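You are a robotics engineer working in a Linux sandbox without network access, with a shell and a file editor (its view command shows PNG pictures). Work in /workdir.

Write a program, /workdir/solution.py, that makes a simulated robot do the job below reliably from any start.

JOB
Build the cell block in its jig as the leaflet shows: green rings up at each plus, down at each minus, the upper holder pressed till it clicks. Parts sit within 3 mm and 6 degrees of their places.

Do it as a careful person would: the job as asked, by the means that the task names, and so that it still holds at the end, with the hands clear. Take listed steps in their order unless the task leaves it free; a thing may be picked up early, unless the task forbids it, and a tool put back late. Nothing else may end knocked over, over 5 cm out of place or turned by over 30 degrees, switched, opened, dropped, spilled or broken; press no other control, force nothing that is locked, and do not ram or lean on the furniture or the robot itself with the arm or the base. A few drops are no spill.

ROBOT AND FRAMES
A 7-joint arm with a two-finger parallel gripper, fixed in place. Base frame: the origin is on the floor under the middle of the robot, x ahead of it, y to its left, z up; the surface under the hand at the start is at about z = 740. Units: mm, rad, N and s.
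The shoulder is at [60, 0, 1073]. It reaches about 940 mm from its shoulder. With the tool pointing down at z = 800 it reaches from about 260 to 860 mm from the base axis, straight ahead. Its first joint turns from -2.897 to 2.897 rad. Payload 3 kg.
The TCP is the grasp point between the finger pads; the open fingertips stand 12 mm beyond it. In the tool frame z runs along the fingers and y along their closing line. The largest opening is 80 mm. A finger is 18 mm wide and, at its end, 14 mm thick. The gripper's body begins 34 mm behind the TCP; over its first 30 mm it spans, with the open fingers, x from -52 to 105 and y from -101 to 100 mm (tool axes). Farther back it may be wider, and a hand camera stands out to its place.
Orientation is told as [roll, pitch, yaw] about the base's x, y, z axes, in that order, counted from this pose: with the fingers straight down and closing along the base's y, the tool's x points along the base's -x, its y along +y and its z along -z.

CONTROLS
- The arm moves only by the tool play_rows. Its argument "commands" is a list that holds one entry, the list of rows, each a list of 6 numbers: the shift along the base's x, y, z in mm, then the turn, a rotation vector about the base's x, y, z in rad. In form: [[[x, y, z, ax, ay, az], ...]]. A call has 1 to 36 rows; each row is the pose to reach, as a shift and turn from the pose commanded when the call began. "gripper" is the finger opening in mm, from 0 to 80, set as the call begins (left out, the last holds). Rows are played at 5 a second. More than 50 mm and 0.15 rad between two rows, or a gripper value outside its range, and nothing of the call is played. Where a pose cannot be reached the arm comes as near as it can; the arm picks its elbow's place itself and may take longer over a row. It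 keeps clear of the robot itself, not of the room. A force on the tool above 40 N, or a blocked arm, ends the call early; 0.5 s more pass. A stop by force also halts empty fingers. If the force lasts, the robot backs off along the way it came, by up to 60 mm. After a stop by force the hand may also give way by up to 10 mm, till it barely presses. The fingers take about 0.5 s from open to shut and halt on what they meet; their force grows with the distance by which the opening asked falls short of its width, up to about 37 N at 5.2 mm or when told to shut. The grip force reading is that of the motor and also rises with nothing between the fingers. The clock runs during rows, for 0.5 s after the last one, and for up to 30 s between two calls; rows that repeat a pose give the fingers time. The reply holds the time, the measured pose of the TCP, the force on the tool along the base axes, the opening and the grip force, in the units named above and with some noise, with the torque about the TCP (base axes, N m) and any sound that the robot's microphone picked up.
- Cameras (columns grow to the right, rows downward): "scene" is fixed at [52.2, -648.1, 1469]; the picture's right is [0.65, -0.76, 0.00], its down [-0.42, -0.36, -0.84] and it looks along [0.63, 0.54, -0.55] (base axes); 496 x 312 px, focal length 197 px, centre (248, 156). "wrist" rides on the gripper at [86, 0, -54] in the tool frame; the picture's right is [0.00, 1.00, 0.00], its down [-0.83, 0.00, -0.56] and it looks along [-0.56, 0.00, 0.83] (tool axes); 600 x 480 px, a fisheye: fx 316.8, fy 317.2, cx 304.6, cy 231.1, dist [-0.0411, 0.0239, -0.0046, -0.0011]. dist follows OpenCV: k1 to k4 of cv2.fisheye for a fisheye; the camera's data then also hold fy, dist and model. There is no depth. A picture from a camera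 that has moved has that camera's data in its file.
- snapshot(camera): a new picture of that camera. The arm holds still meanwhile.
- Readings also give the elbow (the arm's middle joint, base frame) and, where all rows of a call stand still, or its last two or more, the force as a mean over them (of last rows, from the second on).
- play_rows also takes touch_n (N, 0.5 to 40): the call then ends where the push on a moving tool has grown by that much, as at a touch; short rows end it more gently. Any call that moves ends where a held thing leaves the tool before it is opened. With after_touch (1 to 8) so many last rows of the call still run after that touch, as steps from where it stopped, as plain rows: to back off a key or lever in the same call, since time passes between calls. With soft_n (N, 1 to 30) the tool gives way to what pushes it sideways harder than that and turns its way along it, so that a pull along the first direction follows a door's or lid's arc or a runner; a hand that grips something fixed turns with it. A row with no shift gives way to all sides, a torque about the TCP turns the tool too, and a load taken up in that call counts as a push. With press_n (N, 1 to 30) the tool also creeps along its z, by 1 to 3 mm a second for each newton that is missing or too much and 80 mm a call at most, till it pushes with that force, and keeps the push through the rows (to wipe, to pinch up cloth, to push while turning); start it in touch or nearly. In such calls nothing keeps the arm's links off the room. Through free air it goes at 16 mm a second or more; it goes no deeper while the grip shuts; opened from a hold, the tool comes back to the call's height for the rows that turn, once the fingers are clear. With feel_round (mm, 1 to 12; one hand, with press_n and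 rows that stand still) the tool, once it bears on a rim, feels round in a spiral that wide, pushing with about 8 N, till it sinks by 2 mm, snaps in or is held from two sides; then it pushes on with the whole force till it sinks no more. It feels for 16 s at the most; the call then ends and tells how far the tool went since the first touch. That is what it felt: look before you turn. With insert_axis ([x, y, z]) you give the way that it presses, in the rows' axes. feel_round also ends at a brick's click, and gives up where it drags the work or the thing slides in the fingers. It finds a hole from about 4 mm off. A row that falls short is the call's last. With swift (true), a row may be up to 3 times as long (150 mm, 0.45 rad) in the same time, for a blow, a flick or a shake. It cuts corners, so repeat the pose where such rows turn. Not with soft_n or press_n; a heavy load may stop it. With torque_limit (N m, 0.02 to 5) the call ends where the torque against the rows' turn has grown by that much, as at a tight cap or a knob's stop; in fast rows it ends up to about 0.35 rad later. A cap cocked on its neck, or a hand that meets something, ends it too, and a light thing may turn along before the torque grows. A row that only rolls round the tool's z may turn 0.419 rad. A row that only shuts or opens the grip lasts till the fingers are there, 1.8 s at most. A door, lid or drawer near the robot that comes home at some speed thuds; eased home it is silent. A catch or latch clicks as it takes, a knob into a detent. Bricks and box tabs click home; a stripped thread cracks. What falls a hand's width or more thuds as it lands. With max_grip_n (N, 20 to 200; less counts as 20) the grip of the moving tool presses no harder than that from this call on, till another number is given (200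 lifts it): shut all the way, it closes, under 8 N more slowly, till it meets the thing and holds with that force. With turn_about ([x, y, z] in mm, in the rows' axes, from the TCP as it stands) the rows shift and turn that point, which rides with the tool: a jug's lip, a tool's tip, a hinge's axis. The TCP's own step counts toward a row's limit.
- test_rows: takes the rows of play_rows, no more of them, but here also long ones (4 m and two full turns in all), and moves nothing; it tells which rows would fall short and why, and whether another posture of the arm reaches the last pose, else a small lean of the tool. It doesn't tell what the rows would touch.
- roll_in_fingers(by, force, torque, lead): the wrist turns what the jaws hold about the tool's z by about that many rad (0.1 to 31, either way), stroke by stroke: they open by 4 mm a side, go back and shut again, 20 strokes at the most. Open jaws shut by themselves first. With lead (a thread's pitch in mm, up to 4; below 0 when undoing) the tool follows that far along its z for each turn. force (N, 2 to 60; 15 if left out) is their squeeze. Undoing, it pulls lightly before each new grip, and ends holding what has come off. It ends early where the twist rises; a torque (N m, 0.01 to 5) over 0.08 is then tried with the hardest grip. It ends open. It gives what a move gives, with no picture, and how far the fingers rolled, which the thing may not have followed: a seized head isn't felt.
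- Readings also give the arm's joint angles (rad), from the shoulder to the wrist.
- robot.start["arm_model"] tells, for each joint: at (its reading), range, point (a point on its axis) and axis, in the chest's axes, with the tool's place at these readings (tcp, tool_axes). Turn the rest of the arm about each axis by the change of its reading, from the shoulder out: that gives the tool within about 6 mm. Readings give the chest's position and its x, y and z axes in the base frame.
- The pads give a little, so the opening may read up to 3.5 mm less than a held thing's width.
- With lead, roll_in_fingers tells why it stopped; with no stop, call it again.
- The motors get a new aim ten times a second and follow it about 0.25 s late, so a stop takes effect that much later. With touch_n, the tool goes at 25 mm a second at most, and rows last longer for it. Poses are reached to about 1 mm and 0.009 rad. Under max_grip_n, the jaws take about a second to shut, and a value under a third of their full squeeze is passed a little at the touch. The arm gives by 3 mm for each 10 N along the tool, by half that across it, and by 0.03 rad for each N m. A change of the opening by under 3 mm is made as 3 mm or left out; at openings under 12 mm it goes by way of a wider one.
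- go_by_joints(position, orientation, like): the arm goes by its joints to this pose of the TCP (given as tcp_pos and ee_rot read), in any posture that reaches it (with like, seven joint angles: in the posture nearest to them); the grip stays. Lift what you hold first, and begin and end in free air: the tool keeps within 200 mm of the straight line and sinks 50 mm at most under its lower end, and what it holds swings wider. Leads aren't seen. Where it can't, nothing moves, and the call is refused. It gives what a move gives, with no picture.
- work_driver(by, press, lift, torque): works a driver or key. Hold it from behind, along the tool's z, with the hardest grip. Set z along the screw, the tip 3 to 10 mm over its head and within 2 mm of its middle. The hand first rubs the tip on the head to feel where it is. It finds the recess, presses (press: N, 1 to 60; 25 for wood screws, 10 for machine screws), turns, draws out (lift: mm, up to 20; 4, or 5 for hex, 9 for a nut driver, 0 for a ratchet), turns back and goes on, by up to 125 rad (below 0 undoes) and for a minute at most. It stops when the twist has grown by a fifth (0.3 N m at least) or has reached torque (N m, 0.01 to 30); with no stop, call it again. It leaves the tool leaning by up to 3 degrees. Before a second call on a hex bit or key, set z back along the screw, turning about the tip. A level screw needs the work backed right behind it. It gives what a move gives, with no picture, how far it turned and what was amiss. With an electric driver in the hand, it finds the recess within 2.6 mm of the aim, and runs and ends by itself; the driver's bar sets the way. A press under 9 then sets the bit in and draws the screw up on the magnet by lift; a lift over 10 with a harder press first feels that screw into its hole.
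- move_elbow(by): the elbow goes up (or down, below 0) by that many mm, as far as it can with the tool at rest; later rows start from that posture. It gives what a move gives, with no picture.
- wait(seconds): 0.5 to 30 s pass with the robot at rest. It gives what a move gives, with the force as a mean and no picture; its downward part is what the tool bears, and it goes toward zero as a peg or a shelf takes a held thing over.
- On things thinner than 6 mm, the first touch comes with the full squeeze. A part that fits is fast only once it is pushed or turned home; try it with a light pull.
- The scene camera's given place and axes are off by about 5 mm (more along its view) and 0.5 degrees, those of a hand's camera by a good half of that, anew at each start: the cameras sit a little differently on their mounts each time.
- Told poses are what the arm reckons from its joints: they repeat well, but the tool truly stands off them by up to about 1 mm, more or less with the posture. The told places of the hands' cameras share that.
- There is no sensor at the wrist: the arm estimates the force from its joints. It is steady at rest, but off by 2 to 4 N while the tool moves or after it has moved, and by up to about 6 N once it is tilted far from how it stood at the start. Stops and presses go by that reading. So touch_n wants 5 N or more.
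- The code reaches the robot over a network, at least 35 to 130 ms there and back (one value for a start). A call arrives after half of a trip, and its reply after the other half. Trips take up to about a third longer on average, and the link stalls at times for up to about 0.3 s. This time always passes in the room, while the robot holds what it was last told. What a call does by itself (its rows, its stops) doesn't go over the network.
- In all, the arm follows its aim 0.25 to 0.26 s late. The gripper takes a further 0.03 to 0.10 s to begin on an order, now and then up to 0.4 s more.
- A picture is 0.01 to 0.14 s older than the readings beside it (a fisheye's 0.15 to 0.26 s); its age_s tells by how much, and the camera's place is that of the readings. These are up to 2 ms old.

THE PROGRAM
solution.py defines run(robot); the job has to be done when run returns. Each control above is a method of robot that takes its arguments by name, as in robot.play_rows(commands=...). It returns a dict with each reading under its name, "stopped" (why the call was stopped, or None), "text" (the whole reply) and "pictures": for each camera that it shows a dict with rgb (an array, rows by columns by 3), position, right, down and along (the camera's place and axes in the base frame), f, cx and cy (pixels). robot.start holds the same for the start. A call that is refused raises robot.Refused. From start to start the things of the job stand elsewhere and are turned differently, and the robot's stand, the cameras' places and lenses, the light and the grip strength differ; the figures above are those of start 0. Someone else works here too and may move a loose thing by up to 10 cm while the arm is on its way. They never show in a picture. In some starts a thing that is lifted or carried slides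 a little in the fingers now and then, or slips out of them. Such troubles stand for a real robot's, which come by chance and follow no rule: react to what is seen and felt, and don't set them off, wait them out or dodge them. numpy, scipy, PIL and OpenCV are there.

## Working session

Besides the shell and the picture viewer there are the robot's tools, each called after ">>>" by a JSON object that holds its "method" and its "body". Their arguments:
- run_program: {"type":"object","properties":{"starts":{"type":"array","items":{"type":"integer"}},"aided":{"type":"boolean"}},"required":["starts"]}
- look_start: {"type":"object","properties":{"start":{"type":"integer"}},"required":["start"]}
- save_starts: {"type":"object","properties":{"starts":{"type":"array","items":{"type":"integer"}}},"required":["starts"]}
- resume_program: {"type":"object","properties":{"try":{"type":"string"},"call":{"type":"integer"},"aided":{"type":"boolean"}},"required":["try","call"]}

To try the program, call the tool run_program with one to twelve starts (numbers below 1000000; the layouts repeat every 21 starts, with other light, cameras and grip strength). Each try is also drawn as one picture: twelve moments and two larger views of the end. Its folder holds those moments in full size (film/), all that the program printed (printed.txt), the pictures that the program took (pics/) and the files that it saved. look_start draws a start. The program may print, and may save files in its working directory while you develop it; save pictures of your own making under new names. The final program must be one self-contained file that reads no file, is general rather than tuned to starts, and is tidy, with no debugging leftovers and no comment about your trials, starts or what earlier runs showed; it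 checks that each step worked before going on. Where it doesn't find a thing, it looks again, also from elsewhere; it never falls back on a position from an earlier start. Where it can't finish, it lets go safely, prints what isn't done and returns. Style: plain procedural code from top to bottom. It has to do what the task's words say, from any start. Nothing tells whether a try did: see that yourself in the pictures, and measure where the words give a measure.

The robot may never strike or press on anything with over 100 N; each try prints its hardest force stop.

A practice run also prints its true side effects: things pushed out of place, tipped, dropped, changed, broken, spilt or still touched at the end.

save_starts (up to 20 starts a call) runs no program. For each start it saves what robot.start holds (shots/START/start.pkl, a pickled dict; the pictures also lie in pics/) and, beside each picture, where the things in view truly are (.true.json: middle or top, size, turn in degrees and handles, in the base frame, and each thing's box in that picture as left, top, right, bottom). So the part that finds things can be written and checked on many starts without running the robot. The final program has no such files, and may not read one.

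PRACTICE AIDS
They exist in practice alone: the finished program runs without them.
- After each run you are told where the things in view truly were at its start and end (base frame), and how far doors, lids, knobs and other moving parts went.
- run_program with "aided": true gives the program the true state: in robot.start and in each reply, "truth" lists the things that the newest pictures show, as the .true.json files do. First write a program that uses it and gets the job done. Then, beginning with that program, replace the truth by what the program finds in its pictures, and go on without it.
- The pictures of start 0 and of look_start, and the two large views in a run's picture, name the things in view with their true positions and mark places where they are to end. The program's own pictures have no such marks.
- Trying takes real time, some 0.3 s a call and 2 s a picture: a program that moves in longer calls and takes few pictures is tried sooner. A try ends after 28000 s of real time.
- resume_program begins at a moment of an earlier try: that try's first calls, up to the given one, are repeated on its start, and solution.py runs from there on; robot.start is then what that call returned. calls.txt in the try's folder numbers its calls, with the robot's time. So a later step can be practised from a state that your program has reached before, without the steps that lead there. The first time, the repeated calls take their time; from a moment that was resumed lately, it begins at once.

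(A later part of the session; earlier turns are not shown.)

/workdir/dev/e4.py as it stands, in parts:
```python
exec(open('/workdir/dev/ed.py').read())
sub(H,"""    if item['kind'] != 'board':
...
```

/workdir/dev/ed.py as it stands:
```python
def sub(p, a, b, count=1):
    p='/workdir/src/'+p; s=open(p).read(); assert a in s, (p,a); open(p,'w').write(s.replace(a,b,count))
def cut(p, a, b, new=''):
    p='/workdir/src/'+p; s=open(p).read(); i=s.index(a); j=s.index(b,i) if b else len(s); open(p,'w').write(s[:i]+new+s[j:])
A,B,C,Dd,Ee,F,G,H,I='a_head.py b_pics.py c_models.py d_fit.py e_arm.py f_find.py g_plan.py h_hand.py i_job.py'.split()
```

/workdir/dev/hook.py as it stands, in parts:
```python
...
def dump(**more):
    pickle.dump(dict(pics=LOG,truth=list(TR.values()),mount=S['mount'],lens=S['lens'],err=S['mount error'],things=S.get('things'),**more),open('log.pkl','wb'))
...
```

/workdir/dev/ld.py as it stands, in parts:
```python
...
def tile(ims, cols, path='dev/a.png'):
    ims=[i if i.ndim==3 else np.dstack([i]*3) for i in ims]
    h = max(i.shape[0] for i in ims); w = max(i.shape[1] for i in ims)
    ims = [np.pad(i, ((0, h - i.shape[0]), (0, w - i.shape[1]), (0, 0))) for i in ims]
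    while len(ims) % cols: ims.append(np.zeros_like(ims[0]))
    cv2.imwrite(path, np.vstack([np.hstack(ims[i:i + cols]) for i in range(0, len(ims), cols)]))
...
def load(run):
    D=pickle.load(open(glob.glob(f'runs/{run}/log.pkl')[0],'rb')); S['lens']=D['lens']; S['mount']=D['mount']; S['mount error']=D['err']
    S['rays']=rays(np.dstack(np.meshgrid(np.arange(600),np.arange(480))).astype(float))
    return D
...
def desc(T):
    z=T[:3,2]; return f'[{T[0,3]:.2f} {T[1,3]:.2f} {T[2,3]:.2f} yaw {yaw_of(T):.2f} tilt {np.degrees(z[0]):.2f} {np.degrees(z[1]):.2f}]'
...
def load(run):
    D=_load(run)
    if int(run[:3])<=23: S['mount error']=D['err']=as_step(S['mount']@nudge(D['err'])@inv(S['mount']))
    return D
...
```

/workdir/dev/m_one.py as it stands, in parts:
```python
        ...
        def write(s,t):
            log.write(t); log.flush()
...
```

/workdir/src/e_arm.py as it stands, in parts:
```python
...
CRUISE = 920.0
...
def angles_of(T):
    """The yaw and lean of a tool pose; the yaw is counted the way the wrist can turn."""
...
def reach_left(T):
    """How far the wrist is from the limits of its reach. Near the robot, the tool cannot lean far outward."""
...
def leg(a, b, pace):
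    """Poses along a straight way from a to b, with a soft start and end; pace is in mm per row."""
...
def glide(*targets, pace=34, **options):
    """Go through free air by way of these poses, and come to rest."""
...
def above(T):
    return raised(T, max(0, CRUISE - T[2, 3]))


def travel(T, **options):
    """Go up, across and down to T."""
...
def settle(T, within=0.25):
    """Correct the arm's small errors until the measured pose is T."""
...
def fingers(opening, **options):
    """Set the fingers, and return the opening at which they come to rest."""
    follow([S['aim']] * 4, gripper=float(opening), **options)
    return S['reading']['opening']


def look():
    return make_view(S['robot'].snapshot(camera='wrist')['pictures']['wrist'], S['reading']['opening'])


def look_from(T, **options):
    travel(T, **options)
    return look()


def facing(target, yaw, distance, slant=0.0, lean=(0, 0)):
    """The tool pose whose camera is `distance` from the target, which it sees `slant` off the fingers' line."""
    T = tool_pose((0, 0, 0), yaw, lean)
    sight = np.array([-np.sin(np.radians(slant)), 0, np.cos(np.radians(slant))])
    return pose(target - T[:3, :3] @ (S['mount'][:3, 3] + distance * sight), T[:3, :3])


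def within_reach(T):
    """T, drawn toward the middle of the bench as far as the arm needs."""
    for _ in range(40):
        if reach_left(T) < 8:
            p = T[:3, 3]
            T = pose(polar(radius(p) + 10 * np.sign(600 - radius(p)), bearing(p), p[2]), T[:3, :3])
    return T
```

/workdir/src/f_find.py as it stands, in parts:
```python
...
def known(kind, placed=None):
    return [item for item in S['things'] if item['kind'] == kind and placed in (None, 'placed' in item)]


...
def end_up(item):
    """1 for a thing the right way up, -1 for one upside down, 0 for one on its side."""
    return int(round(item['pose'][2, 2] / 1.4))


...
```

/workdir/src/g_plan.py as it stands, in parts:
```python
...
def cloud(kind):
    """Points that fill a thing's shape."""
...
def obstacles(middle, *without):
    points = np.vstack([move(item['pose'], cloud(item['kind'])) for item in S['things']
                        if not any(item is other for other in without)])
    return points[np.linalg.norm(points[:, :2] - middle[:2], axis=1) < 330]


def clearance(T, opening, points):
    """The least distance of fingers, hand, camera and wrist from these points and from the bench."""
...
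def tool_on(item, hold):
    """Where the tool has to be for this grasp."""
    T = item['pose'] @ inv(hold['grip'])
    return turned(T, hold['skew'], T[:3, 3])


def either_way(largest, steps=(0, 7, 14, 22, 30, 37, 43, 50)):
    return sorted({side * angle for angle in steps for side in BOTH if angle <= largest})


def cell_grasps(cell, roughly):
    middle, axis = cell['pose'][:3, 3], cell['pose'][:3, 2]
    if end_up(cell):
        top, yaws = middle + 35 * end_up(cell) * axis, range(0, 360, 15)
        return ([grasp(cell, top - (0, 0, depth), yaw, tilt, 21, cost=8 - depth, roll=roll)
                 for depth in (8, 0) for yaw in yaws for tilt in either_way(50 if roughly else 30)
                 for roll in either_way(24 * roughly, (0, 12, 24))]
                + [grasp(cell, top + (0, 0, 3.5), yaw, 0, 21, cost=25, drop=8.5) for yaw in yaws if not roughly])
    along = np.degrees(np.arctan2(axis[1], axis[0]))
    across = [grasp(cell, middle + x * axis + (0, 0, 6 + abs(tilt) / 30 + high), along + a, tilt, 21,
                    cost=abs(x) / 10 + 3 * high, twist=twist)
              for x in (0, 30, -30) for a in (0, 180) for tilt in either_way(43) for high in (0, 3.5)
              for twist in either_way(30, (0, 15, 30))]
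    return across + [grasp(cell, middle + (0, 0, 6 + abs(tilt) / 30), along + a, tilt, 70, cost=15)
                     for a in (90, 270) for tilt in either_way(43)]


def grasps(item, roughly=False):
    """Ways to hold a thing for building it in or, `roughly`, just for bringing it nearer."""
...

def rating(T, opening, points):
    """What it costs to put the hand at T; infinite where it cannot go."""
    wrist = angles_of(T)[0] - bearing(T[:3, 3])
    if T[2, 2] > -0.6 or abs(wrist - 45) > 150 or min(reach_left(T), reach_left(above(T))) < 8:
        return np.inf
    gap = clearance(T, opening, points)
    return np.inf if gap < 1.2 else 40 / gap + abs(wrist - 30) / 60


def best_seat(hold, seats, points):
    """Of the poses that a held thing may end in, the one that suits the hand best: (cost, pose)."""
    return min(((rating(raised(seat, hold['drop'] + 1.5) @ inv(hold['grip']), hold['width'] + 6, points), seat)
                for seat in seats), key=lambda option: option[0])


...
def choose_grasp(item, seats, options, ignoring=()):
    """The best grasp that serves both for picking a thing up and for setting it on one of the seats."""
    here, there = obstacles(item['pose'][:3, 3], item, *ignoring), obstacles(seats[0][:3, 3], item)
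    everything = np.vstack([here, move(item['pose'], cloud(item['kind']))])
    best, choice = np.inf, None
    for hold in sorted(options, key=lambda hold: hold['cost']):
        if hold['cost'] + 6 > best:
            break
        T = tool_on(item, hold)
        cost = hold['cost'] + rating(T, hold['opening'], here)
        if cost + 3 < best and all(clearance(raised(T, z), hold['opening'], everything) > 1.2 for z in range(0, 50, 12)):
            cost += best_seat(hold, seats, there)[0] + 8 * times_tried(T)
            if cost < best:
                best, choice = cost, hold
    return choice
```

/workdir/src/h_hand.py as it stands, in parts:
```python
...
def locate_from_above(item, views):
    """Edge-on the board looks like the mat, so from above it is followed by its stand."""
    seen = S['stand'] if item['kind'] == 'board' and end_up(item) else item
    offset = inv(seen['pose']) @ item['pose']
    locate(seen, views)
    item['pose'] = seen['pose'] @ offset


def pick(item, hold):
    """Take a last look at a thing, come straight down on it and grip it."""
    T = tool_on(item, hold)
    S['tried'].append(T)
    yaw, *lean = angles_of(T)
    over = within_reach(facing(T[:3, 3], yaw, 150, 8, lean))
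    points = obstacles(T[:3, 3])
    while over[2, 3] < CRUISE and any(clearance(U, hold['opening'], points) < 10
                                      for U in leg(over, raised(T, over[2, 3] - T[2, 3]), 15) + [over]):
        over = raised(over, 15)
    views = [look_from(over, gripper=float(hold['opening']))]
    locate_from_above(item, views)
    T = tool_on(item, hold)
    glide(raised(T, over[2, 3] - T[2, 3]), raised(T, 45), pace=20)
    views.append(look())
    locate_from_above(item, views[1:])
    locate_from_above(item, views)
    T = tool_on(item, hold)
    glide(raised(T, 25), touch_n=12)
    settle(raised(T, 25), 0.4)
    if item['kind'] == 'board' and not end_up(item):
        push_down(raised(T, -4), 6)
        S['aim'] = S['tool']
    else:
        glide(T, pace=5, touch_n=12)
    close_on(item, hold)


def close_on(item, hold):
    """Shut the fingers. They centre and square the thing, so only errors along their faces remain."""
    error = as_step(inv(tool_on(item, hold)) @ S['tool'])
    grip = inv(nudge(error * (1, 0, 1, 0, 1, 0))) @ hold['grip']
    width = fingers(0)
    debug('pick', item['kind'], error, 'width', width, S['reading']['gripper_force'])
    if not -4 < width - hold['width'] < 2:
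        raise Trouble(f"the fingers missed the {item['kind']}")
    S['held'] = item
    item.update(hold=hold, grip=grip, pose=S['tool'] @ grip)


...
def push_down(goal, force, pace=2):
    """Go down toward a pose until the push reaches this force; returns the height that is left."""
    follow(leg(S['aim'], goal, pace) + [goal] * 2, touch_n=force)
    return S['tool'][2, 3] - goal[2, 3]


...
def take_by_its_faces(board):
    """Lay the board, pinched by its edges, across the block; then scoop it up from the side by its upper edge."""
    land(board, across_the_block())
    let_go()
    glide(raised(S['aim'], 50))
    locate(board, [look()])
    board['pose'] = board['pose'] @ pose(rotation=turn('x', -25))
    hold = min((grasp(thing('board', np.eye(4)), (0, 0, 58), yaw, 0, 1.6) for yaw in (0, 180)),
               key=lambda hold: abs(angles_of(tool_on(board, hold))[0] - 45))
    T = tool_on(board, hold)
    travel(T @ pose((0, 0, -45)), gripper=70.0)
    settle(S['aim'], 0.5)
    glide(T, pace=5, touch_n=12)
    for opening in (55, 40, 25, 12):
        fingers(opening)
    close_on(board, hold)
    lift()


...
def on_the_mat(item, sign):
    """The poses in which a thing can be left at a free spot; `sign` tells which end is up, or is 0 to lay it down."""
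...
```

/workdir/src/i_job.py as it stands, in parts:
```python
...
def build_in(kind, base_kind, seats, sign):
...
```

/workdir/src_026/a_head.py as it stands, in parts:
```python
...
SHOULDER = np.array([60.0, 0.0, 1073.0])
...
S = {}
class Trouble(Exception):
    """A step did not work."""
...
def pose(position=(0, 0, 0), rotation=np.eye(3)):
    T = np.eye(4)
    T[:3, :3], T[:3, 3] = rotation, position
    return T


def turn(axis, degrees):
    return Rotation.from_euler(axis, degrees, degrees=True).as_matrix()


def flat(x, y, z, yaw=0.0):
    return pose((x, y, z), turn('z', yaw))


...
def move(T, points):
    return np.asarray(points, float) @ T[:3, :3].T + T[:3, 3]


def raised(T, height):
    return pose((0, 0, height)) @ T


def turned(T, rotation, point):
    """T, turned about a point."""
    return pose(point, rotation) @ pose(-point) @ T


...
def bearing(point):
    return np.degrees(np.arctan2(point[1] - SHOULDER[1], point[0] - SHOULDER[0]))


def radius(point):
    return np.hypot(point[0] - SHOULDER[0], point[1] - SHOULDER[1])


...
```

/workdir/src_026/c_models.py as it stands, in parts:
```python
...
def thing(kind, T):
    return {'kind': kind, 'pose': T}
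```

```bash
cd /workdir && cat > dev/plan.py <<'E'
exec(open('/workdir/dev/ld.py').read())
import zlib,re
from scipy.spatial import cKDTree
def debug(*a): pass
def checkpoint(*a,**k): pass
LOGS=[]
def nop(*a,**k): pass
inspect_board=inspect_block=straighten_arm=lift=press_home=clear_hand=take_stock=nop
clicked=lambda: True
def drop(item):
    kind=item['kind']; p=item['pose'][:3,3].copy()
    for _ in range(300):
        q=p+(S['jig']['pose'][:3,3]-p)*rng.uniform(0,.35)*(rng.random()<.6)+np.r_[rng.normal(0,35,2),0]
        if kind=='cell': T=flat(*q[:2],750.3,rng.uniform(0,360))@pose(rotation=turn('y',90))
        elif kind=='board': T=flat(*q[:2],743.5,rng.uniform(0,360))@pose((0,33,0),turn('x',90))
        elif kind=='lower holder' and rng.random()<.6: T=flat(*q[:2],772.9,rng.uniform(0,360))@pose(rotation=turn('x',111))
        else: T=flat(*q[:2],740,rng.uniform(0,360))
        O=obstacles(q,item)
        if cKDTree(O).query(move(T,cloud(kind)))[0].min()>5: item['pose']=T; LOGS.append(f'drop {kind} r{radius(q):.0f}'); return
def pick(item,hold):
    S['tried'].append(tool_on(item,hold))
    if rng.random()<P.get(item['kind'],PO) and 'dropped' not in item:
        item['dropped']=1; drop(item); raise Trouble('dropped')
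    S['held']=item; item.update(hold=hold,grip=hold['grip'])
def land(item,seats,force=0):
    cost,seat=best_seat(dict(item['hold'],drop=0),seats,obstacles(seats[0][:3,3],item))
    assert cost<np.inf; item['pose']=seat; LOGS.append('land '+item['kind'])
def let_go(): S['held']=None
def take_by_its_faces(b): b['pose']=pose()
def regrip_board(b): b['hold']=grasps(thing('board',pose()))[0]; b['grip']=b['hold']['grip']
def insert(item,base,seats):
    cost,seat=best_seat(item['hold'],[base['pose']@s for s in seats],obstacles(base['pose'][:3,3],item))
    if cost==np.inf: LOGS.append('INF SEAT '+item['kind'])
    item['pose']=seat
def confirm(item,base): item['placed']=True
def first_state(r):
    f=sorted(glob.glob(r+'/state_*.pkl'),key=lambda f:int(re.findall(r'(\d+)\.pkl',f)[0]))[0]
    return pickle.loads(zlib.decompress(open(f,'rb').read()))
def states():
    R={}
    for r in sorted(glob.glob('/workdir/runs/02[0-6]_*')+glob.glob('/workdir/runs/03[1-9]_*')):
        if os.path.exists(r+'/state_28.pkl') or os.path.exists(r+'/state_30.pkl') or os.path.exists(r+'/state_29.pkl'): R[int(r.split('start')[1])%21]=r
    return R
if __name__=='__main__':
  PO=float(sys.argv[1]); P={'cell':float(sys.argv[2])}; seed=int(sys.argv[3]); par=int(sys.argv[4])
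  R=states()
  for lay in sorted(R)[par::2]:
    r=R[lay]; load(r.split('/')[-1]); err=S['mount error']; S.update(first_state(r)); S['mount error']=err; S['tried']=[]; rng=np.random.default_rng(seed*100+lay); LOGS.clear(); t=time.time()
    res='ok'
    for st in S['steps']:
        for k in range(4):
            try: build_in(*st[1:]); break
            except Trouble as e:
                if str(e)!='dropped':
                    res=f'FAIL {st[0]}: {e}'; pickle.dump((r,{k:v for k,v in S.items() if k not in('rays','survey')},st),open(f'/tmp/fail_{lay}_{seed}.pkl','wb')); break
        if res!='ok': break
    print(lay,res,round(time.time()-t),'s', [l for l in LOGS if res!='ok' or not l.startswith('drop')][-6:] if PO==0 or res!='ok' else len(LOGS),flush=True)
E
(python dev/plan.py 0 0 0 0 > dev/o1.txt 2>&1 & python dev/plan.py 0 0 0 1 > dev/o2.txt 2>&1; wait); cat dev/o1.txt dev/o2.txt
```

```text
0 ok 15 s []
2 ok 14 s []
4 ok 16 s ['land cell']
7 ok 12 s []
15 ok 17 s ['land upper holder']
17 ok 13 s []
1 FAIL plus cell in the near row, column 5: the cell is out of reach 6 s []
3 ok 15 s ['land upper holder', 'land plate']
6 ok 13 s ['land plate']
8 ok 15 s ['land plate']
16 ok 16 s ['land plate', 'land plate']
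19 ok 14 s []
```

```bash
cd /workdir && python - <<'E'
import re
s=open('dev/plan.py').read()
i=s.index("        if os.path.exists(r+'/state_28"); j=s.index("    return R")
s=s[:i]+"        if glob.glob(r+'/state_[23][0-9].pkl') and os.path.exists(r+'/log.pkl') and len(first_state(r).get('steps',[]))==18: R[int(r.split('start')[1])%21]=r\n"+s[j:]
open('dev/plan.py','w').write(s)
E
cat > dev/t49.py <<'E'
__name__='x'
exec(open('dev/plan.py').read())
print(sorted(states()))
r,st,step=pickle.load(open(sys.argv[1],'rb')); load(r.split('/')[-1]); S.update(first_state(r)); S.update(st)
print(r,step[0])
for t in S['things']:
    if 'placed' not in t: print(t['kind'],end_up(t),desc(t['pose']),round(radius(t['pose'][:3,3])))
E
python dev/t49.py /tmp/fail_1_0.pkl; ls runs/023_start5/*.pkl | head -30 | tr '\n' ' '; grep -h "nearer\|PART cell" runs/026_start22/full.txt | cut -c1-150 | head -20
```

```text
[0, 1, 2, 3, 4, 5, 6, 7, 8, 9, 10, 11, 12, 13, 14, 15, 16, 17, 18, 19]
/workdir/runs/026_start22 plus cell in the near row, column 5
leaflet 1 [849.21 187.44 740.00 yaw -102.00 tilt 28.02 -5.96] 811
caddy 1 [699.93 376.83 740.68 yaw 92.02 tilt 0.00 0.00] 743
caddy 1 [744.75 -209.98 739.62 yaw 103.58 tilt 0.00 0.00] 716
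cell 1 [931.60 -108.10 774.61 yaw 0.00 tilt 0.00 0.00] 878
cell -1 [722.11 424.37 781.52 yaw 0.00 tilt 0.00 -0.00] 786
cell -1 [733.41 -259.83 781.49 yaw 0.00 tilt 0.00 -0.00] 722
cell -1 [778.48 -249.17 781.27 yaw 0.00 tilt 0.00 -0.00] 760
cell -1 [711.75 -170.55 780.98 yaw 0.00 tilt 0.00 -0.00] 674
cell -1 [677.55 376.73 783.04 yaw 0.00 tilt 0.00 -0.00] 723
cell -1 [725.28 332.57 782.13 yaw 0.00 tilt 0.00 -0.00] 744
upper holder 1 [711.27 -24.14 739.33 yaw 69.63 tilt 0.00 0.00] 652
plate 1 [587.81 -208.54 740.50 yaw 147.20 tilt 0.00 0.00] 568
plate 1 [540.90 -350.91 739.90 yaw 101.64 tilt 0.00 0.00] 595
plate 1 [472.81 -246.84 740.42 yaw 132.21 tilt 0.00 0.00] 481
board 1 [555.94 573.73 746.70 yaw 14.59 tilt 0.00 0.00] 758
stand 1 [555.94 573.73 739.20 yaw 14.59 tilt 0.00 0.00] 758
runs/023_start5/log.pkl runs/023_start5/state_101.pkl runs/023_start5/state_119.pkl runs/023_start5/state_140.pkl runs/023_start5/state_158.pkl runs/023_start5/state_179.pkl runs/023_start5/state_200.pkl runs/023_start5/state_219.pkl runs/023_start5/state_239.pkl runs/023_start5/state_256.pkl runs/023_start5/state_26.pkl runs/023_start5/state_277.pkl runs/023_start5/state_295.pkl runs/023_start5/state_326.pkl runs/023_start5/state_365.pkl runs/023_start5/state_398.pkl runs/023_start5/state_416.pkl runs/023_start5/state_434.pkl runs/023_start5/state_452.pkl runs/023_start5/state_47.pkl runs/023_start5/state_470.pkl runs/023_start5/state_70.pkl [52 p18] PART cell [698.18 484.95 774.41] [45.    4.95 -4.95] [-0. -0. 27.]
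[73 p22] PART cell [ 802.5  -103.35  774.54] [15.  0.  0.] [-0. -0. 27.]
[94 p26] PART cell [ 722.69 -215.15  780.33] [60.  0.  0.] [ 0.  0. 27.]
[112 p30] PART cell [502.07 426.38 774.29] [75.  0.  0.] [-0. -0. 27.]
[133 p34] PART cell [582.06 284.46 775.29] [60.  0.  0.] [ 0.  0. 27.]
[177 p47] nearer cell [ 930.9  -107.74  775.16] [ 68.14  22.64 -36.73] [-12.   -20.78   0.  ] [417.46 377.65 775.  ]
[195 p50] PART cell [417.46 377.65 775.  ] [75.  0.  0.] [-0.  0. 27.]
[229 p61] PART cell [418.54 375.83 775.39] [75.  0.  0.] [-0. -0. 27.]
[260 p72] nearer cell [483.22 353.98 749.92] [-20.38  12.88  34.68] [0. 0. 0.] [376.03 412.95 775.  ]
[293 p83] nearer cell [482.37 354.27 750.84] [-20.53  12.98  34.65] [0. 0. 0.] [376.03 412.95 775.  ]
[313 p86] PART cell [376.03 412.95 775.  ] [90.  0.  0.] [-0.  0. 27.]
[334 p90] PART cell [721.73 424.34 781.65] [60.  0. -0.] [  0.  -0. -27.]
[369 p101] PART cell [720.51 423.32 782.71] [60.  0. -0.] [  0.  -0. -27.]
[386 p105] PART cell [ 778.39 -249.13  782.51] [15.  0. -0.] [ -0.   0. -27.]
[421 p116] PART cell [725.09 332.53 781.59] [60.  0. -0.] [  0.  -0. -27.]
[451 p127] PART cell [677.03 376.33 782.31] [60.  0. -0.] [  0.  -0. -27.]
[474 p131] PART cell [ 733.71 -259.86  782.93] [15.  0. -0.] [  0.   0. -27.]
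[497 p135] PART cell [ 712.34 -170.04  781.15] [15.  0. -0.] [ -0.   -0.  -38.5]
[528 p146] nearer cell [ 660.52 -215.59  750.34] [163.46 -10.53 -35.47] [  0.   0. -30.] [417.46 377.65 775.  ]
[548 p149] PART cell [417.46 377.65 775.  ] [75. -0.  0.] [  0.   -0.  -38.5]
```

```bash
cd /workdir && cat > dev/e5.py <<'E'
exec(open('/workdir/dev/ed.py').read())
sub(A,"def turned(",'''def backed(T, distance):
    """The tool pose T, drawn back along its fingers."""
    return T @ pose((0, 0, -distance))


def turned(''')
sub(G,"""        if cost + 3 < best and all(clearance(raised(T, z), hold['opening'], everything) > 1.2 for z in range(0, 50, 12)):
""","""        way_in = [T] + [raised(backed(T, 45), z) for z in (0, 15, 30, 45, 60)]
        if (cost + 3 < best and reach_left(above(way_in[1])) > 3
                and all(reach_left(U) > 3 and clearance(U, hold['opening'], everything) > 1.2 for U in way_in)):
""")
cut(H,"def pick(","def close_on",'''def pick(item, hold):
    """Take two last looks at a thing, come at it along the fingers and grip it."""
    T = tool_on(item, hold)
    S['tried'].append(T)
    yaw, *lean = angles_of(T)
    over, ready, points = within_reach(facing(T[:3, 3], yaw, 150, 8, lean)), backed(T, 45), obstacles(T[:3, 3])
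    while over[2, 3] < CRUISE and any(clearance(U, hold['opening'], points) < 10
                                      for U in leg(over, raised(ready, over[2, 3] - ready[2, 3]), 15) + [over]):
        over = raised(over, 15)
    views = [look_from(over, gripper=float(hold['opening']))]
    locate_from_above(item, views)
    ready = backed(tool_on(item, hold), 45)
    glide(raised(ready, max(0, over[2, 3] - ready[2, 3])), ready, pace=20)
    views.append(look())
    locate_from_above(item, views[1:])
    locate_from_above(item, views)
    T = tool_on(item, hold)
    glide(backed(T, 25), touch_n=12)
    settle(backed(T, 25), 0.4)
    if item['kind'] == 'board' and not end_up(item):
        push_down(backed(T, -4), 6)
        S['aim'] = S['tool']
    else:
        glide(T, pace=5, touch_n=12)
    close_on(item, hold)


''')
sub(H,"travel(T @ pose((0, 0, -45)), gripper=70.0)","travel(backed(T, 45), gripper=70.0)")
E
python dev/e5.py; (python dev/plan.py 0 0 0 0 > dev/o1.txt 2>&1 & python dev/plan.py 0 0 0 1 > dev/o2.txt 2>&1; wait); cat dev/o1.txt dev/o2.txt | sort -n
```

```text
0 ok 15 s []
1 FAIL plus cell in the near row, column 5: the cell is out of reach 7 s []
2 ok 15 s []
3 ok 16 s ['land upper holder', 'land plate']
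4 ok 18 s ['land cell']
5 FAIL board: no board was found 17 s ['land cell']
6 ok 14 s ['land plate']
7 ok 13 s []
8 ok 16 s ['land plate']
9 ok 16 s []
10 ok 15 s []
11 ok 15 s []
12 ok 14 s []
13 ok 18 s ['land cell', 'land cell']
14 ok 15 s []
15 ok 16 s ['land upper holder']
16 ok 17 s ['land plate', 'land plate']
17 ok 13 s []
18 ok 16 s ['land upper holder', 'land plate']
19 ok 14 s []
```

```bash
cd /workdir && cat > dev/t50.py <<'E'
__name__='x'
exec(open('dev/plan.py').read())
r,st,step=pickle.load(open(sys.argv[1],'rb')); load(r.split('/')[-1]); S.update(first_state(r)); S.update(st)
it=max(known('cell',False),key=lambda c:radius(c['pose'][:3,3])); print(desc(it['pose']))
here=obstacles(it['pose'][:3,3],it); own=move(it['pose'],cloud('cell')); seats=on_the_mat(it,1); there=obstacles(seats[0][:3,3],it)
rows=[]
for h in grasps(it,True):
    T=tool_on(it,h); rl=min(reach_left(T),reach_left(above(T)))
    if rl<0 or T[2,2]>-.6: continue
    c=clearance(T,h['opening'],here)
    if c<0.01: continue
    W=[raised(backed(T,45),z) for z in (0,15,30,45,60)]
    a=angles_of(T)
    rows.append((h['cost'],a[0]-bearing(T[:3,3]),np.hypot(*a[1:]),rl,c,clearance(T,h['opening'],own),min(clearance(U,h['opening'],np.vstack([here,own])) for U in W),best_seat(h,seats,there)[0]))
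print(np.array(sorted(rows)))
E
python dev/t50.py /tmp/fail_1_0.pkl
```

```text
[931.60 -108.10 774.61 yaw 0.00 tilt 0.00 0.00]
[[66.5  75.21 43.15  6.1   2.78  5.42 12.    3.36]
 [69.5  76.64 48.08  4.25  9.23  5.36 12.    3.36]
 [74.5  75.21 43.15  7.74  4.62  5.33 12.    3.36]
 [77.5  76.64 48.08  5.95 11.1   6.24 12.    3.36]]
```

```bash
cd /workdir && cat > dev/e6.py <<'E'
exec(open('/workdir/dev/ed.py').read())
cut(G,"def rating(","def best_seat",'''def rating(T, opening, points):
    """What it costs to put the hand at T; infinite where it cannot go."""
    wrist = angles_of(T)[0] - bearing(T[:3, 3])
    reach = min(reach_left(T), reach_left(above(T)))
    if T[2, 2] > -0.6 or abs(wrist - 45) > 150 or reach < 3:
        return np.inf
    gap = clearance(T, opening, points)
    return np.inf if gap < 1.2 else 40 / gap + abs(wrist - 30) / 60 + 6 * max(0, 8 - reach)


''')
sub(G,"either_way(24 * roughly, (0, 12, 24))","either_way(32 * roughly, (0, 12, 24, 32))")
sub(G,"reach_left(above(way_in[1])) > 3","reach_left(above(way_in[1])) > 2")
sub(G,"all(reach_left(U) > 3 and","all(reach_left(U) > 2 and")
E
python dev/e6.py; python dev/t50.py /tmp/fail_1_0.pkl; sed -i "s/if str(e)!='dropped':/if str(e)!='dropped' and 'no board' not in str(e):/" dev/plan.py; (timeout 560 python dev/plan.py 0.7 0.4 1 0 > dev/o1.txt 2>&1 & timeout 560 python dev/plan.py 0.7 0.4 1 1 > dev/o2.txt 2>&1; wait); cat dev/o1.txt dev/o2.txt | sort -n
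```

```text
[931.60 -108.10 774.61 yaw 0.00 tilt 0.00 0.00]
[[ 64.    97.07  32.    10.04   0.05   4.17   0.     3.36]
 [ 66.5   75.21  43.15   6.1    2.78   5.42  12.     3.36]
 [ 67.5   84.08  32.68  11.32   4.37   4.25  10.8    3.36]
 [ 67.5   99.08  32.68   7.21  11.46   4.1    7.44   3.36]
 [ 69.5   76.64  48.08   4.25   9.23   5.36  12.     3.36]
 [ 71.    86.1   34.63  11.2    9.23   3.9   12.     3.36]
 [ 71.   101.1   34.63   2.59  12.     3.9   12.     3.36]
 [ 74.5   75.21  43.15   7.74   4.62   5.33  12.     3.36]
 [ 75.    88.45  38.16   9.15  12.     3.54  12.     3.36]
 [ 75.5   84.08  32.68  12.91   4.     4.09  11.17   3.36]
 [ 75.5   99.08  32.68   8.73  10.63   4.65   7.89   3.36]
 [ 77.5   76.64  48.08   5.95  11.1    6.24  12.     3.36]
 [ 79.    86.1   34.63  12.81   9.45   3.89  12.     3.36]
 [ 79.    90.86  42.74   4.87  12.     3.53  12.     3.36]
 [ 79.   101.1   34.63   4.07  12.     4.64  12.     3.36]
 [ 82.5   78.03  47.37  15.65   2.67   3.3   12.     3.36]
 [ 83.    88.45  38.16  10.77  12.     3.56  12.     3.36]
 [ 87.    90.86  42.74   6.5   12.     3.25  12.     3.36]
 [ 90.5   78.03  47.37  17.51   2.23   4.05  12.     3.36]
 [ 90.5   93.03  47.37   0.73  12.     3.17  12.     3.36]
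 [ 93.5   79.96  51.67  15.26   7.7    3.79  12.     3.36]]
0 FAIL plus cell in the near row, column 5: the cell is out of reach 8 s ['drop cell r833', 'drop cell r693', 'drop cell r545', 'land cell', 'land cell', 'land cell']
1 FAIL upper holder: the upper holder is out of reach 55 s ['drop cell r714', 'land cell', 'land cell', 'land cell', 'drop board r658', 'drop upper holder r641']
2 ok 58 s 32
3 ok 50 s 19
4 ok 45 s 17
5 ok 33 s 15
6 ok 61 s 26
7 ok 48 s 21
8 ok 45 s 11
9 FAIL plus cell in the near row, column 5: the cell is out of reach 16 s ['land cell', 'land cell', 'land cell', 'land cell', 'land cell', 'land cell']
10 ok 48 s 17
11 ok 36 s 13
12 ok 27 s 10
13 ok 50 s 20
14 ok 43 s 17
15 ok 51 s 15
16 ok 58 s 27
17 FAIL minus cell in the near row, column 6: the cell is out of reach 46 s ['drop cell r605', 'drop cell r483', 'land cell', 'land cell', 'land cell', 'land cell']
18 FAIL minus cell in the near row, column 6: the cell is out of reach 36 s ['drop cell r860', 'drop cell r742', 'drop cell r583', 'land cell', 'land cell', 'land cell']
19 FAIL board: the board cannot be gripped 30 s ['land cell', 'land cell', 'land cell', 'land cell', 'land cell', 'drop board r949']
```

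```bash
cd /workdir && cat > dev/t51.py <<'E'
__name__='x'
exec(open('dev/plan.py').read())
COL={'cell':(200,0,200),'leaflet':(150,150,150),'jig':(120,120,120),'caddy':(0,200,220),'plate':(220,220,220),'board':(0,200,0),'stand':(0,140,255),'upper holder':(255,80,0),'lower holder':(60,60,60)}
ims=[]
for f in sys.argv[1:]:
    r,st,step=pickle.load(open(f,'rb')); S.update(st); im=np.full((600,520,3),255,np.uint8); im[:]=(30,60,30)
    b=bearing(S['jig']['pose'][:3,3]); W=pose(rotation=turn('z',-b))@pose(-SHOULDER*(1,1,0))
    px=lambda p:(int((p[0]-300)*.7),int(300-p[1]*.7))
    for rr in (600,700,800,900): cv2.circle(im,px((0,0)),int(rr*.7),(60,90,60),1)
    for t in sorted(S['things'],key=lambda t:t['kind']=='cell'):
        for p in move(W@t['pose'],cloud(t['kind'])): cv2.circle(im,px(p),1,COL[t['kind']] if end_up(t) or t['kind']=='leaflet' else (0,0,255),-1)
    cv2.putText(im,f[5:]+' '+step[0][:12],(5,15),0,.5,(255,255,255)); ims.append(im)
tile(ims,3)
E
python dev/t51.py /tmp/fail_{0,1,9,17,18,19}_1.pkl
```

```text
(no output)
```

View /workdir/dev/a.png

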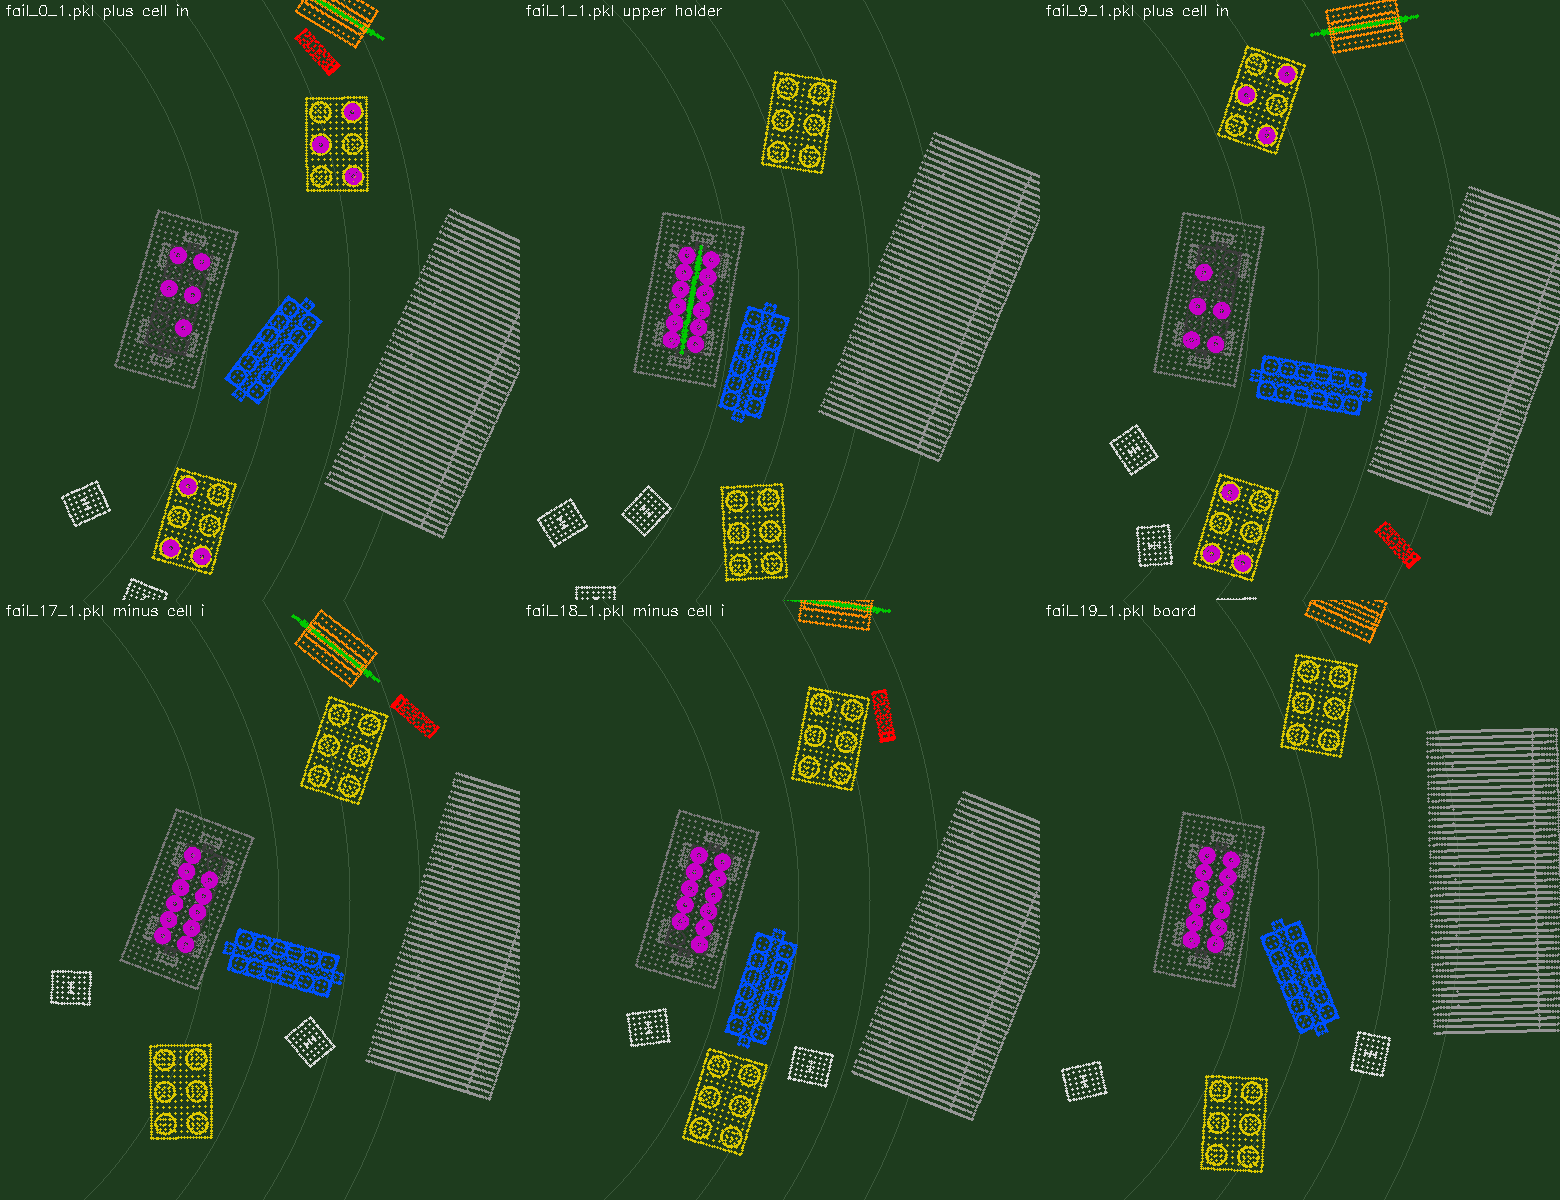

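```bash
cd /workdir; wc -l src/*.py; cat src/a_head.py src/b_pics.py src/c_models.py
```

```text
   99 src/a_head.py
   91 src/b_pics.py
   72 src/c_models.py
  202 src/d_fit.py
  146 src/e_arm.py
  185 src/f_find.py
  153 src/g_plan.py
  333 src/h_hand.py
  240 src/i_job.py
 1521 total
"""Build a 2 x 6 cell block in its jig, guided by the hand camera.

Lengths are in mm. A pose is a 4 x 4 matrix in the base frame.
"""
from itertools import product

import cv2
import numpy as np
from scipy.ndimage import gaussian_filter1d, maximum_filter, uniform_filter1d
from scipy.spatial.transform import Rotation

TABLE = 740.0
SHOULDER = np.array([60.0, 0.0, 1073.0])
FINGERS_DOWN = np.diag([-1.0, 1.0, -1.0])

# What the program knows: the robot, its last reading, the pose last commanded,
# the correction of the camera's mount, and the things on the bench.
S = {}


class Trouble(Exception):
    """A step did not work."""


# ---------------------------------------------------------------- poses

def pose(position=(0, 0, 0), rotation=np.eye(3)):
    T = np.eye(4)
    T[:3, :3], T[:3, 3] = rotation, position
    return T


def turn(axis, degrees):
    return Rotation.from_euler(axis, degrees, degrees=True).as_matrix()


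def flat(x, y, z, yaw=0.0):
    return pose((x, y, z), turn('z', yaw))


def nudge(step):
    """The pose of a shift (mm) and a rotation vector (degrees)."""
    return pose(step[:3], Rotation.from_rotvec(np.radians(step[3:])).as_matrix())


def as_step(T):
    return np.r_[T[:3, 3], np.degrees(Rotation.from_matrix(T[:3, :3]).as_rotvec())]


def inv(T):
    return np.linalg.inv(T)


def move(T, points):
    return np.asarray(points, float) @ T[:3, :3].T + T[:3, 3]


def raised(T, height):
    return pose((0, 0, height)) @ T


def backed(T, distance):
    """The tool pose T, drawn back along its fingers."""
    return T @ pose((0, 0, -distance))


def turned(T, rotation, point):
    """T, turned about a point."""
    return pose(point, rotation) @ pose(-point) @ T


def levelled(T, height):
    return flat(T[0, 3], T[1, 3], height, yaw_of(T))


def yaw_of(T):
    return np.degrees(np.arctan2(T[1, 0], T[0, 0]))


def wrap(degrees, period=360):
    return (degrees + period / 2) % period - period / 2


def bearing(point):
    return np.degrees(np.arctan2(point[1] - SHOULDER[1], point[0] - SHOULDER[0]))


def radius(point):
    return np.hypot(point[0] - SHOULDER[0], point[1] - SHOULDER[1])


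def polar(distance, azimuth, z):
    a = np.radians(azimuth)
    return np.array([SHOULDER[0] + distance * np.cos(a), SHOULDER[1] + distance * np.sin(a), z])


def unit(v):
    return v / (np.linalg.norm(v, axis=-1, keepdims=True) + 1e-12)


# ---------------------------------------------------------------- pictures

# Colour classes, one bit each, so that they can be joined with |.
MAT, PURPLE, BLUE, ORANGE, YELLOW, RED, BLACK, GREY, RING, PCB, HIDDEN = (1 << i for i in range(11))
MAT_RGB = np.array([74.0, 140.0, 109.0])


def balance(rgb):
    """Scale the colours so that the bench mat looks the same in any light."""
    r, g, b = rgb[::4, ::4].reshape(-1, 3).T + 1.0
    mat = (g > 50) & (abs(r / g - 0.53) < 0.16) & (abs(b / g - 0.78) < 0.16)
    if mat.sum() > 400:
        S['gain'] = MAT_RGB / np.median(np.c_[r, g, b][mat], axis=0)
    return (rgb * S.get('gain', 1.0)).astype(np.float32)


def classify(rgb):
    h, s, v = cv2.split(cv2.cvtColor(cv2.GaussianBlur(rgb, (0, 0), 0.6), cv2.COLOR_RGB2HSV))
    rules = [((v < 85) & (s * v < 18), BLACK),
             (s < 0.2, GREY),
             ((h > 243) & (h < 320), PURPLE),
             ((h > 195) & (h <= 243), BLUE),
             ((h >= 320) | (h < 10), RED),
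             (h < 36, ORANGE),
             (h < 75, YELLOW),
             ((s > 0.42) & (h < 145) & (v > 140), RING),
             ((s > 0.6) & (h < 152), PCB)]
    return np.select(*zip(*rules), MAT).astype(np.uint16)


def camera_pose(picture):
    u, _, v = np.linalg.svd(np.array([picture[k] for k in ('right', 'down', 'along')], float).T)
    return pose(picture['position'], u @ v)


def project(points):
    """Pixels of points given in the fisheye camera's frame."""
    focal, middle, k = S['lens']
    r = np.hypot(points[..., 0], points[..., 1]) + 1e-9
    a = np.minimum(np.arctan2(r, points[..., 2]), 1.5)
    return middle + focal * points[..., :2] * (a * np.polyval(k, a * a) / r)[..., None]


def rays(pixels):
    """Directions, in the camera's frame, in which these pixels look."""
    focal, middle, k = S['lens']
    xy = (pixels - middle) / focal
    a = d = np.linalg.norm(xy, axis=-1, keepdims=True) + 1e-9
    for _ in range(6):
        a = d / np.polyval(k, a * a)
    return np.concatenate([xy * np.sin(a) / d, np.cos(a)], -1)


def learn_camera(picture, tool):
    """Note the lens, the camera's place on the tool, and where each pixel looks."""
    S['lens'] = (np.array([picture['f'], picture['fy']]), np.array([picture['cx'], picture['cy']]),
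                 np.r_[picture['dist'][::-1], 1.0])
    S['mount'], S['mount error'] = inv(tool) @ camera_pose(picture), np.zeros(6)
    rows, columns = picture['rgb'].shape[:2]
    S['rays'] = rays(np.dstack(np.meshgrid(np.arange(columns), np.arange(rows))).astype(float))


def make_view(picture, opening):
    """A picture with its colour classes; the hand and the dark corners count as hidden."""
    rgb = balance(picture['rgb'].astype(np.float32))
    label = classify(rgb)
    eye, d = S['mount'][:3, 3], S['rays'] @ S['mount'][:3, :3].T
    back = np.maximum(-d[..., 0], 1e-6)
    fingers = ((eye[2] + (eye[0] - 11) * d[..., 2] / back < 15)
               & ((eye[0] + 9) * abs(d[..., 1]) / back > opening / 2 - 3))
    label[fingers | (back > 2.6 * d[..., 2]) | (S['rays'][..., 2] < 0.5)] = HIDDEN
    label[[0, -1]] = label[:, [0, -1]] = HIDDEN
    return {'rgb': rgb, 'label': label, 'tool': camera_pose(picture) @ inv(S['mount'])}


def camera_of(view):
    return view['tool'] @ nudge(S['mount error']) @ S['mount']


def labels_at(view, pixels):
    rows, columns = view['label'].shape
    return view['label'][np.clip(np.rint(pixels[..., 1]).astype(int), 0, rows - 1),
                         np.clip(np.rint(pixels[..., 0]).astype(int), 0, columns - 1)]



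def colour_share(views, points, colours):
    """The share of these points, as far as the views show them, that has one of the colours."""
    label = np.concatenate([labels_at(view, project(move(inv(camera_of(view)), points))) for view in views])
    return ((label & colours) > 0).sum() / max(1, (label != HIDDEN).sum())

# ---------------------------------------------------------------- shapes of the things

def prism(colour, outline, z0, z1):
    """A convex upright solid: its bounding planes, and points along its edges."""
    a = np.array(outline, float)
    b = np.roll(a, -1, 0)
    sides = np.c_[unit(b - a)[:, ::-1] * (1, -1), np.zeros(len(a))]
    up = np.array([0, 0, 1.0])
    edges = []
    for i, side in enumerate(sides):
        for p, q, other in (((*a[i], z1), (*b[i], z1), up), ((*a[i], z0), (*b[i], z0), -up),
                            ((*a[i], z0), (*a[i], z1), sides[i - 1])):
            p, q = np.array(p), np.array(q)
            count = max(1, int(np.linalg.norm(q - p) / 4))
            edges += [(p + (q - p) * (k + 0.5) / count, unit(q - p), side, other) for k in range(count)]
    return {'colour': colour, 'outline': a, 'z': (z0, z1), 'edges': np.array(edges),
            'normals': np.vstack([sides, up, -up]), 'offsets': np.r_[(sides[:, :2] * a).sum(1), z1, -z0]}


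def box(colour, x0, x1, y0, y1, z0, z1):
    (x0, x1), (y0, y1) = sorted((x0, x1)), sorted((y0, y1))
    return prism(colour, [(x0, y0), (x1, y0), (x1, y1), (x0, y1)], z0, z1)


def rod(colour, x, y, r, z0, z1):
    a = np.arange(24) * np.pi / 12
    return prism(colour, np.c_[np.cos(a), np.sin(a)] * r * 1.005 + (x, y), z0, z1)


BOTH = (-1, 1)
COLUMNS = (np.arange(6) - 2.5) * 24.5
SOCKETS = [(u, v) for v in (17.5, -17.5) for u in COLUMNS]
POCKETS = (-49.0, 0.0, 49.0)
MARKS_AT = -52.0
PARTS = {'lower holder': 1, 'cell': 12, 'board': 1, 'upper holder': 1, 'plate': 3}
SLEEVE = PURPLE | BLUE | RED

# The block's frame has x along its rows and y away from the jig's strip of marks.
# A cell's z points to its plus end.
SHAPES = {
    'jig': [box(GREY, -115, 115, -61.5, 54.9, -8, 0)]
    + [box(ORANGE, s * 40.4, s * 72.5, t * 31.1, t * 40.4, 0, 7.3) for s in BOTH for t in BOTH]
    + [box(ORANGE, s * 84.3, s * 95.4, -14, 14, 0, 8) for s in BOTH],
    'lower holder': [box(BLACK, -73.7, 73.7, -29.9, 29.9, 0, 1.8)]
    + [rod(BLACK, u, v, 11.8, 1.8, 15.3) for u, v in SOCKETS]
    + [box(BLACK, s * 77.5, s * 82.4, -6.9, 6.9, 0, 72.2) for s in BOTH]
    + [box(BLACK, s * 73.7, s * 77.5, -6.9, 6.9, 0, 60.2) for s in BOTH],
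    'upper holder': [box(BLUE, -73.5, 73.5, -29.6, 29.6, 9.4, 11.7), box(BLUE, -86.2, 86.2, -7, 7, 9.4, 11.7)]
    + [box(BLUE, -73.5, 73.5, s * 28.7, s * 29.6, 11.7, 14.5) for s in BOTH]
    + [box(BLUE, s * 72.6, s * 73.5, -28.7, 28.7, 11.7, 14.5) for s in BOTH]
    + [box(BLUE, s * 84, s * 86.2, -7, 7, 1, 9.4) for s in BOTH]
    + [rod(BLUE, u, v, 12.1, 0, 9.4) for u, v in SOCKETS],
    'cell': [rod(SLEEVE, 0, 0, 10.25, -35, 25.3), rod(GREY, 0, 0, 10.3, 25.3, 32),
             rod(SLEEVE, 0, 0, 10.3, 32, 34.8), rod(GREY, 0, 0, 8.3, -35.2, -35),
             rod(RING, 0, 0, 9.9, 34.8, 34.9), rod(GREY, 0, 0, 5.1, 34.9, 35)],
    'board': [box(PCB | RING, -76.9, 76.9, -0.8, 0.8, 0, 65.8)]
    + [box(GREY, s * 33, s * 60, s * -3.5, s * -0.8, 18.2, 28.1) for s in BOTH]
    + [box(BLACK, s * -60, s * -44, s * -2.3, s * -0.8, 16.2, 32) for s in BOTH]
    + [box(BLACK, s * (x - 4.5), s * (x + 4.5), s * -2.3, s * -0.8, 18, 28)
       for s in BOTH for x in (-27.4, -14.4, -1.5, 11.5)],
    'stand': [box(ORANGE, -49.7, 49.7, -30, 30, 0, 6), box(ORANGE, -45.3, 45.3, -11.7, 11.7, 6, 18.5)],
    'plate': [box(GREY, -22.5, 22.5, -27, 27, 0, 0.4), box(GREY, -7, 7, -0.3, 0.3, 0.4, 20)],
    'caddy': [box(YELLOW, -66, 66, -43, 43, 0, 6)]
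    + [rod(YELLOW, x, y, 14, 6, 24) for x in (-46, 0, 46) for y in (-23, 23)],
    'leaflet': [box(GREY, -215, 215, 0, 40, 0, 300)],
}


def thing(kind, T):
    return {'kind': kind, 'pose': T}
```

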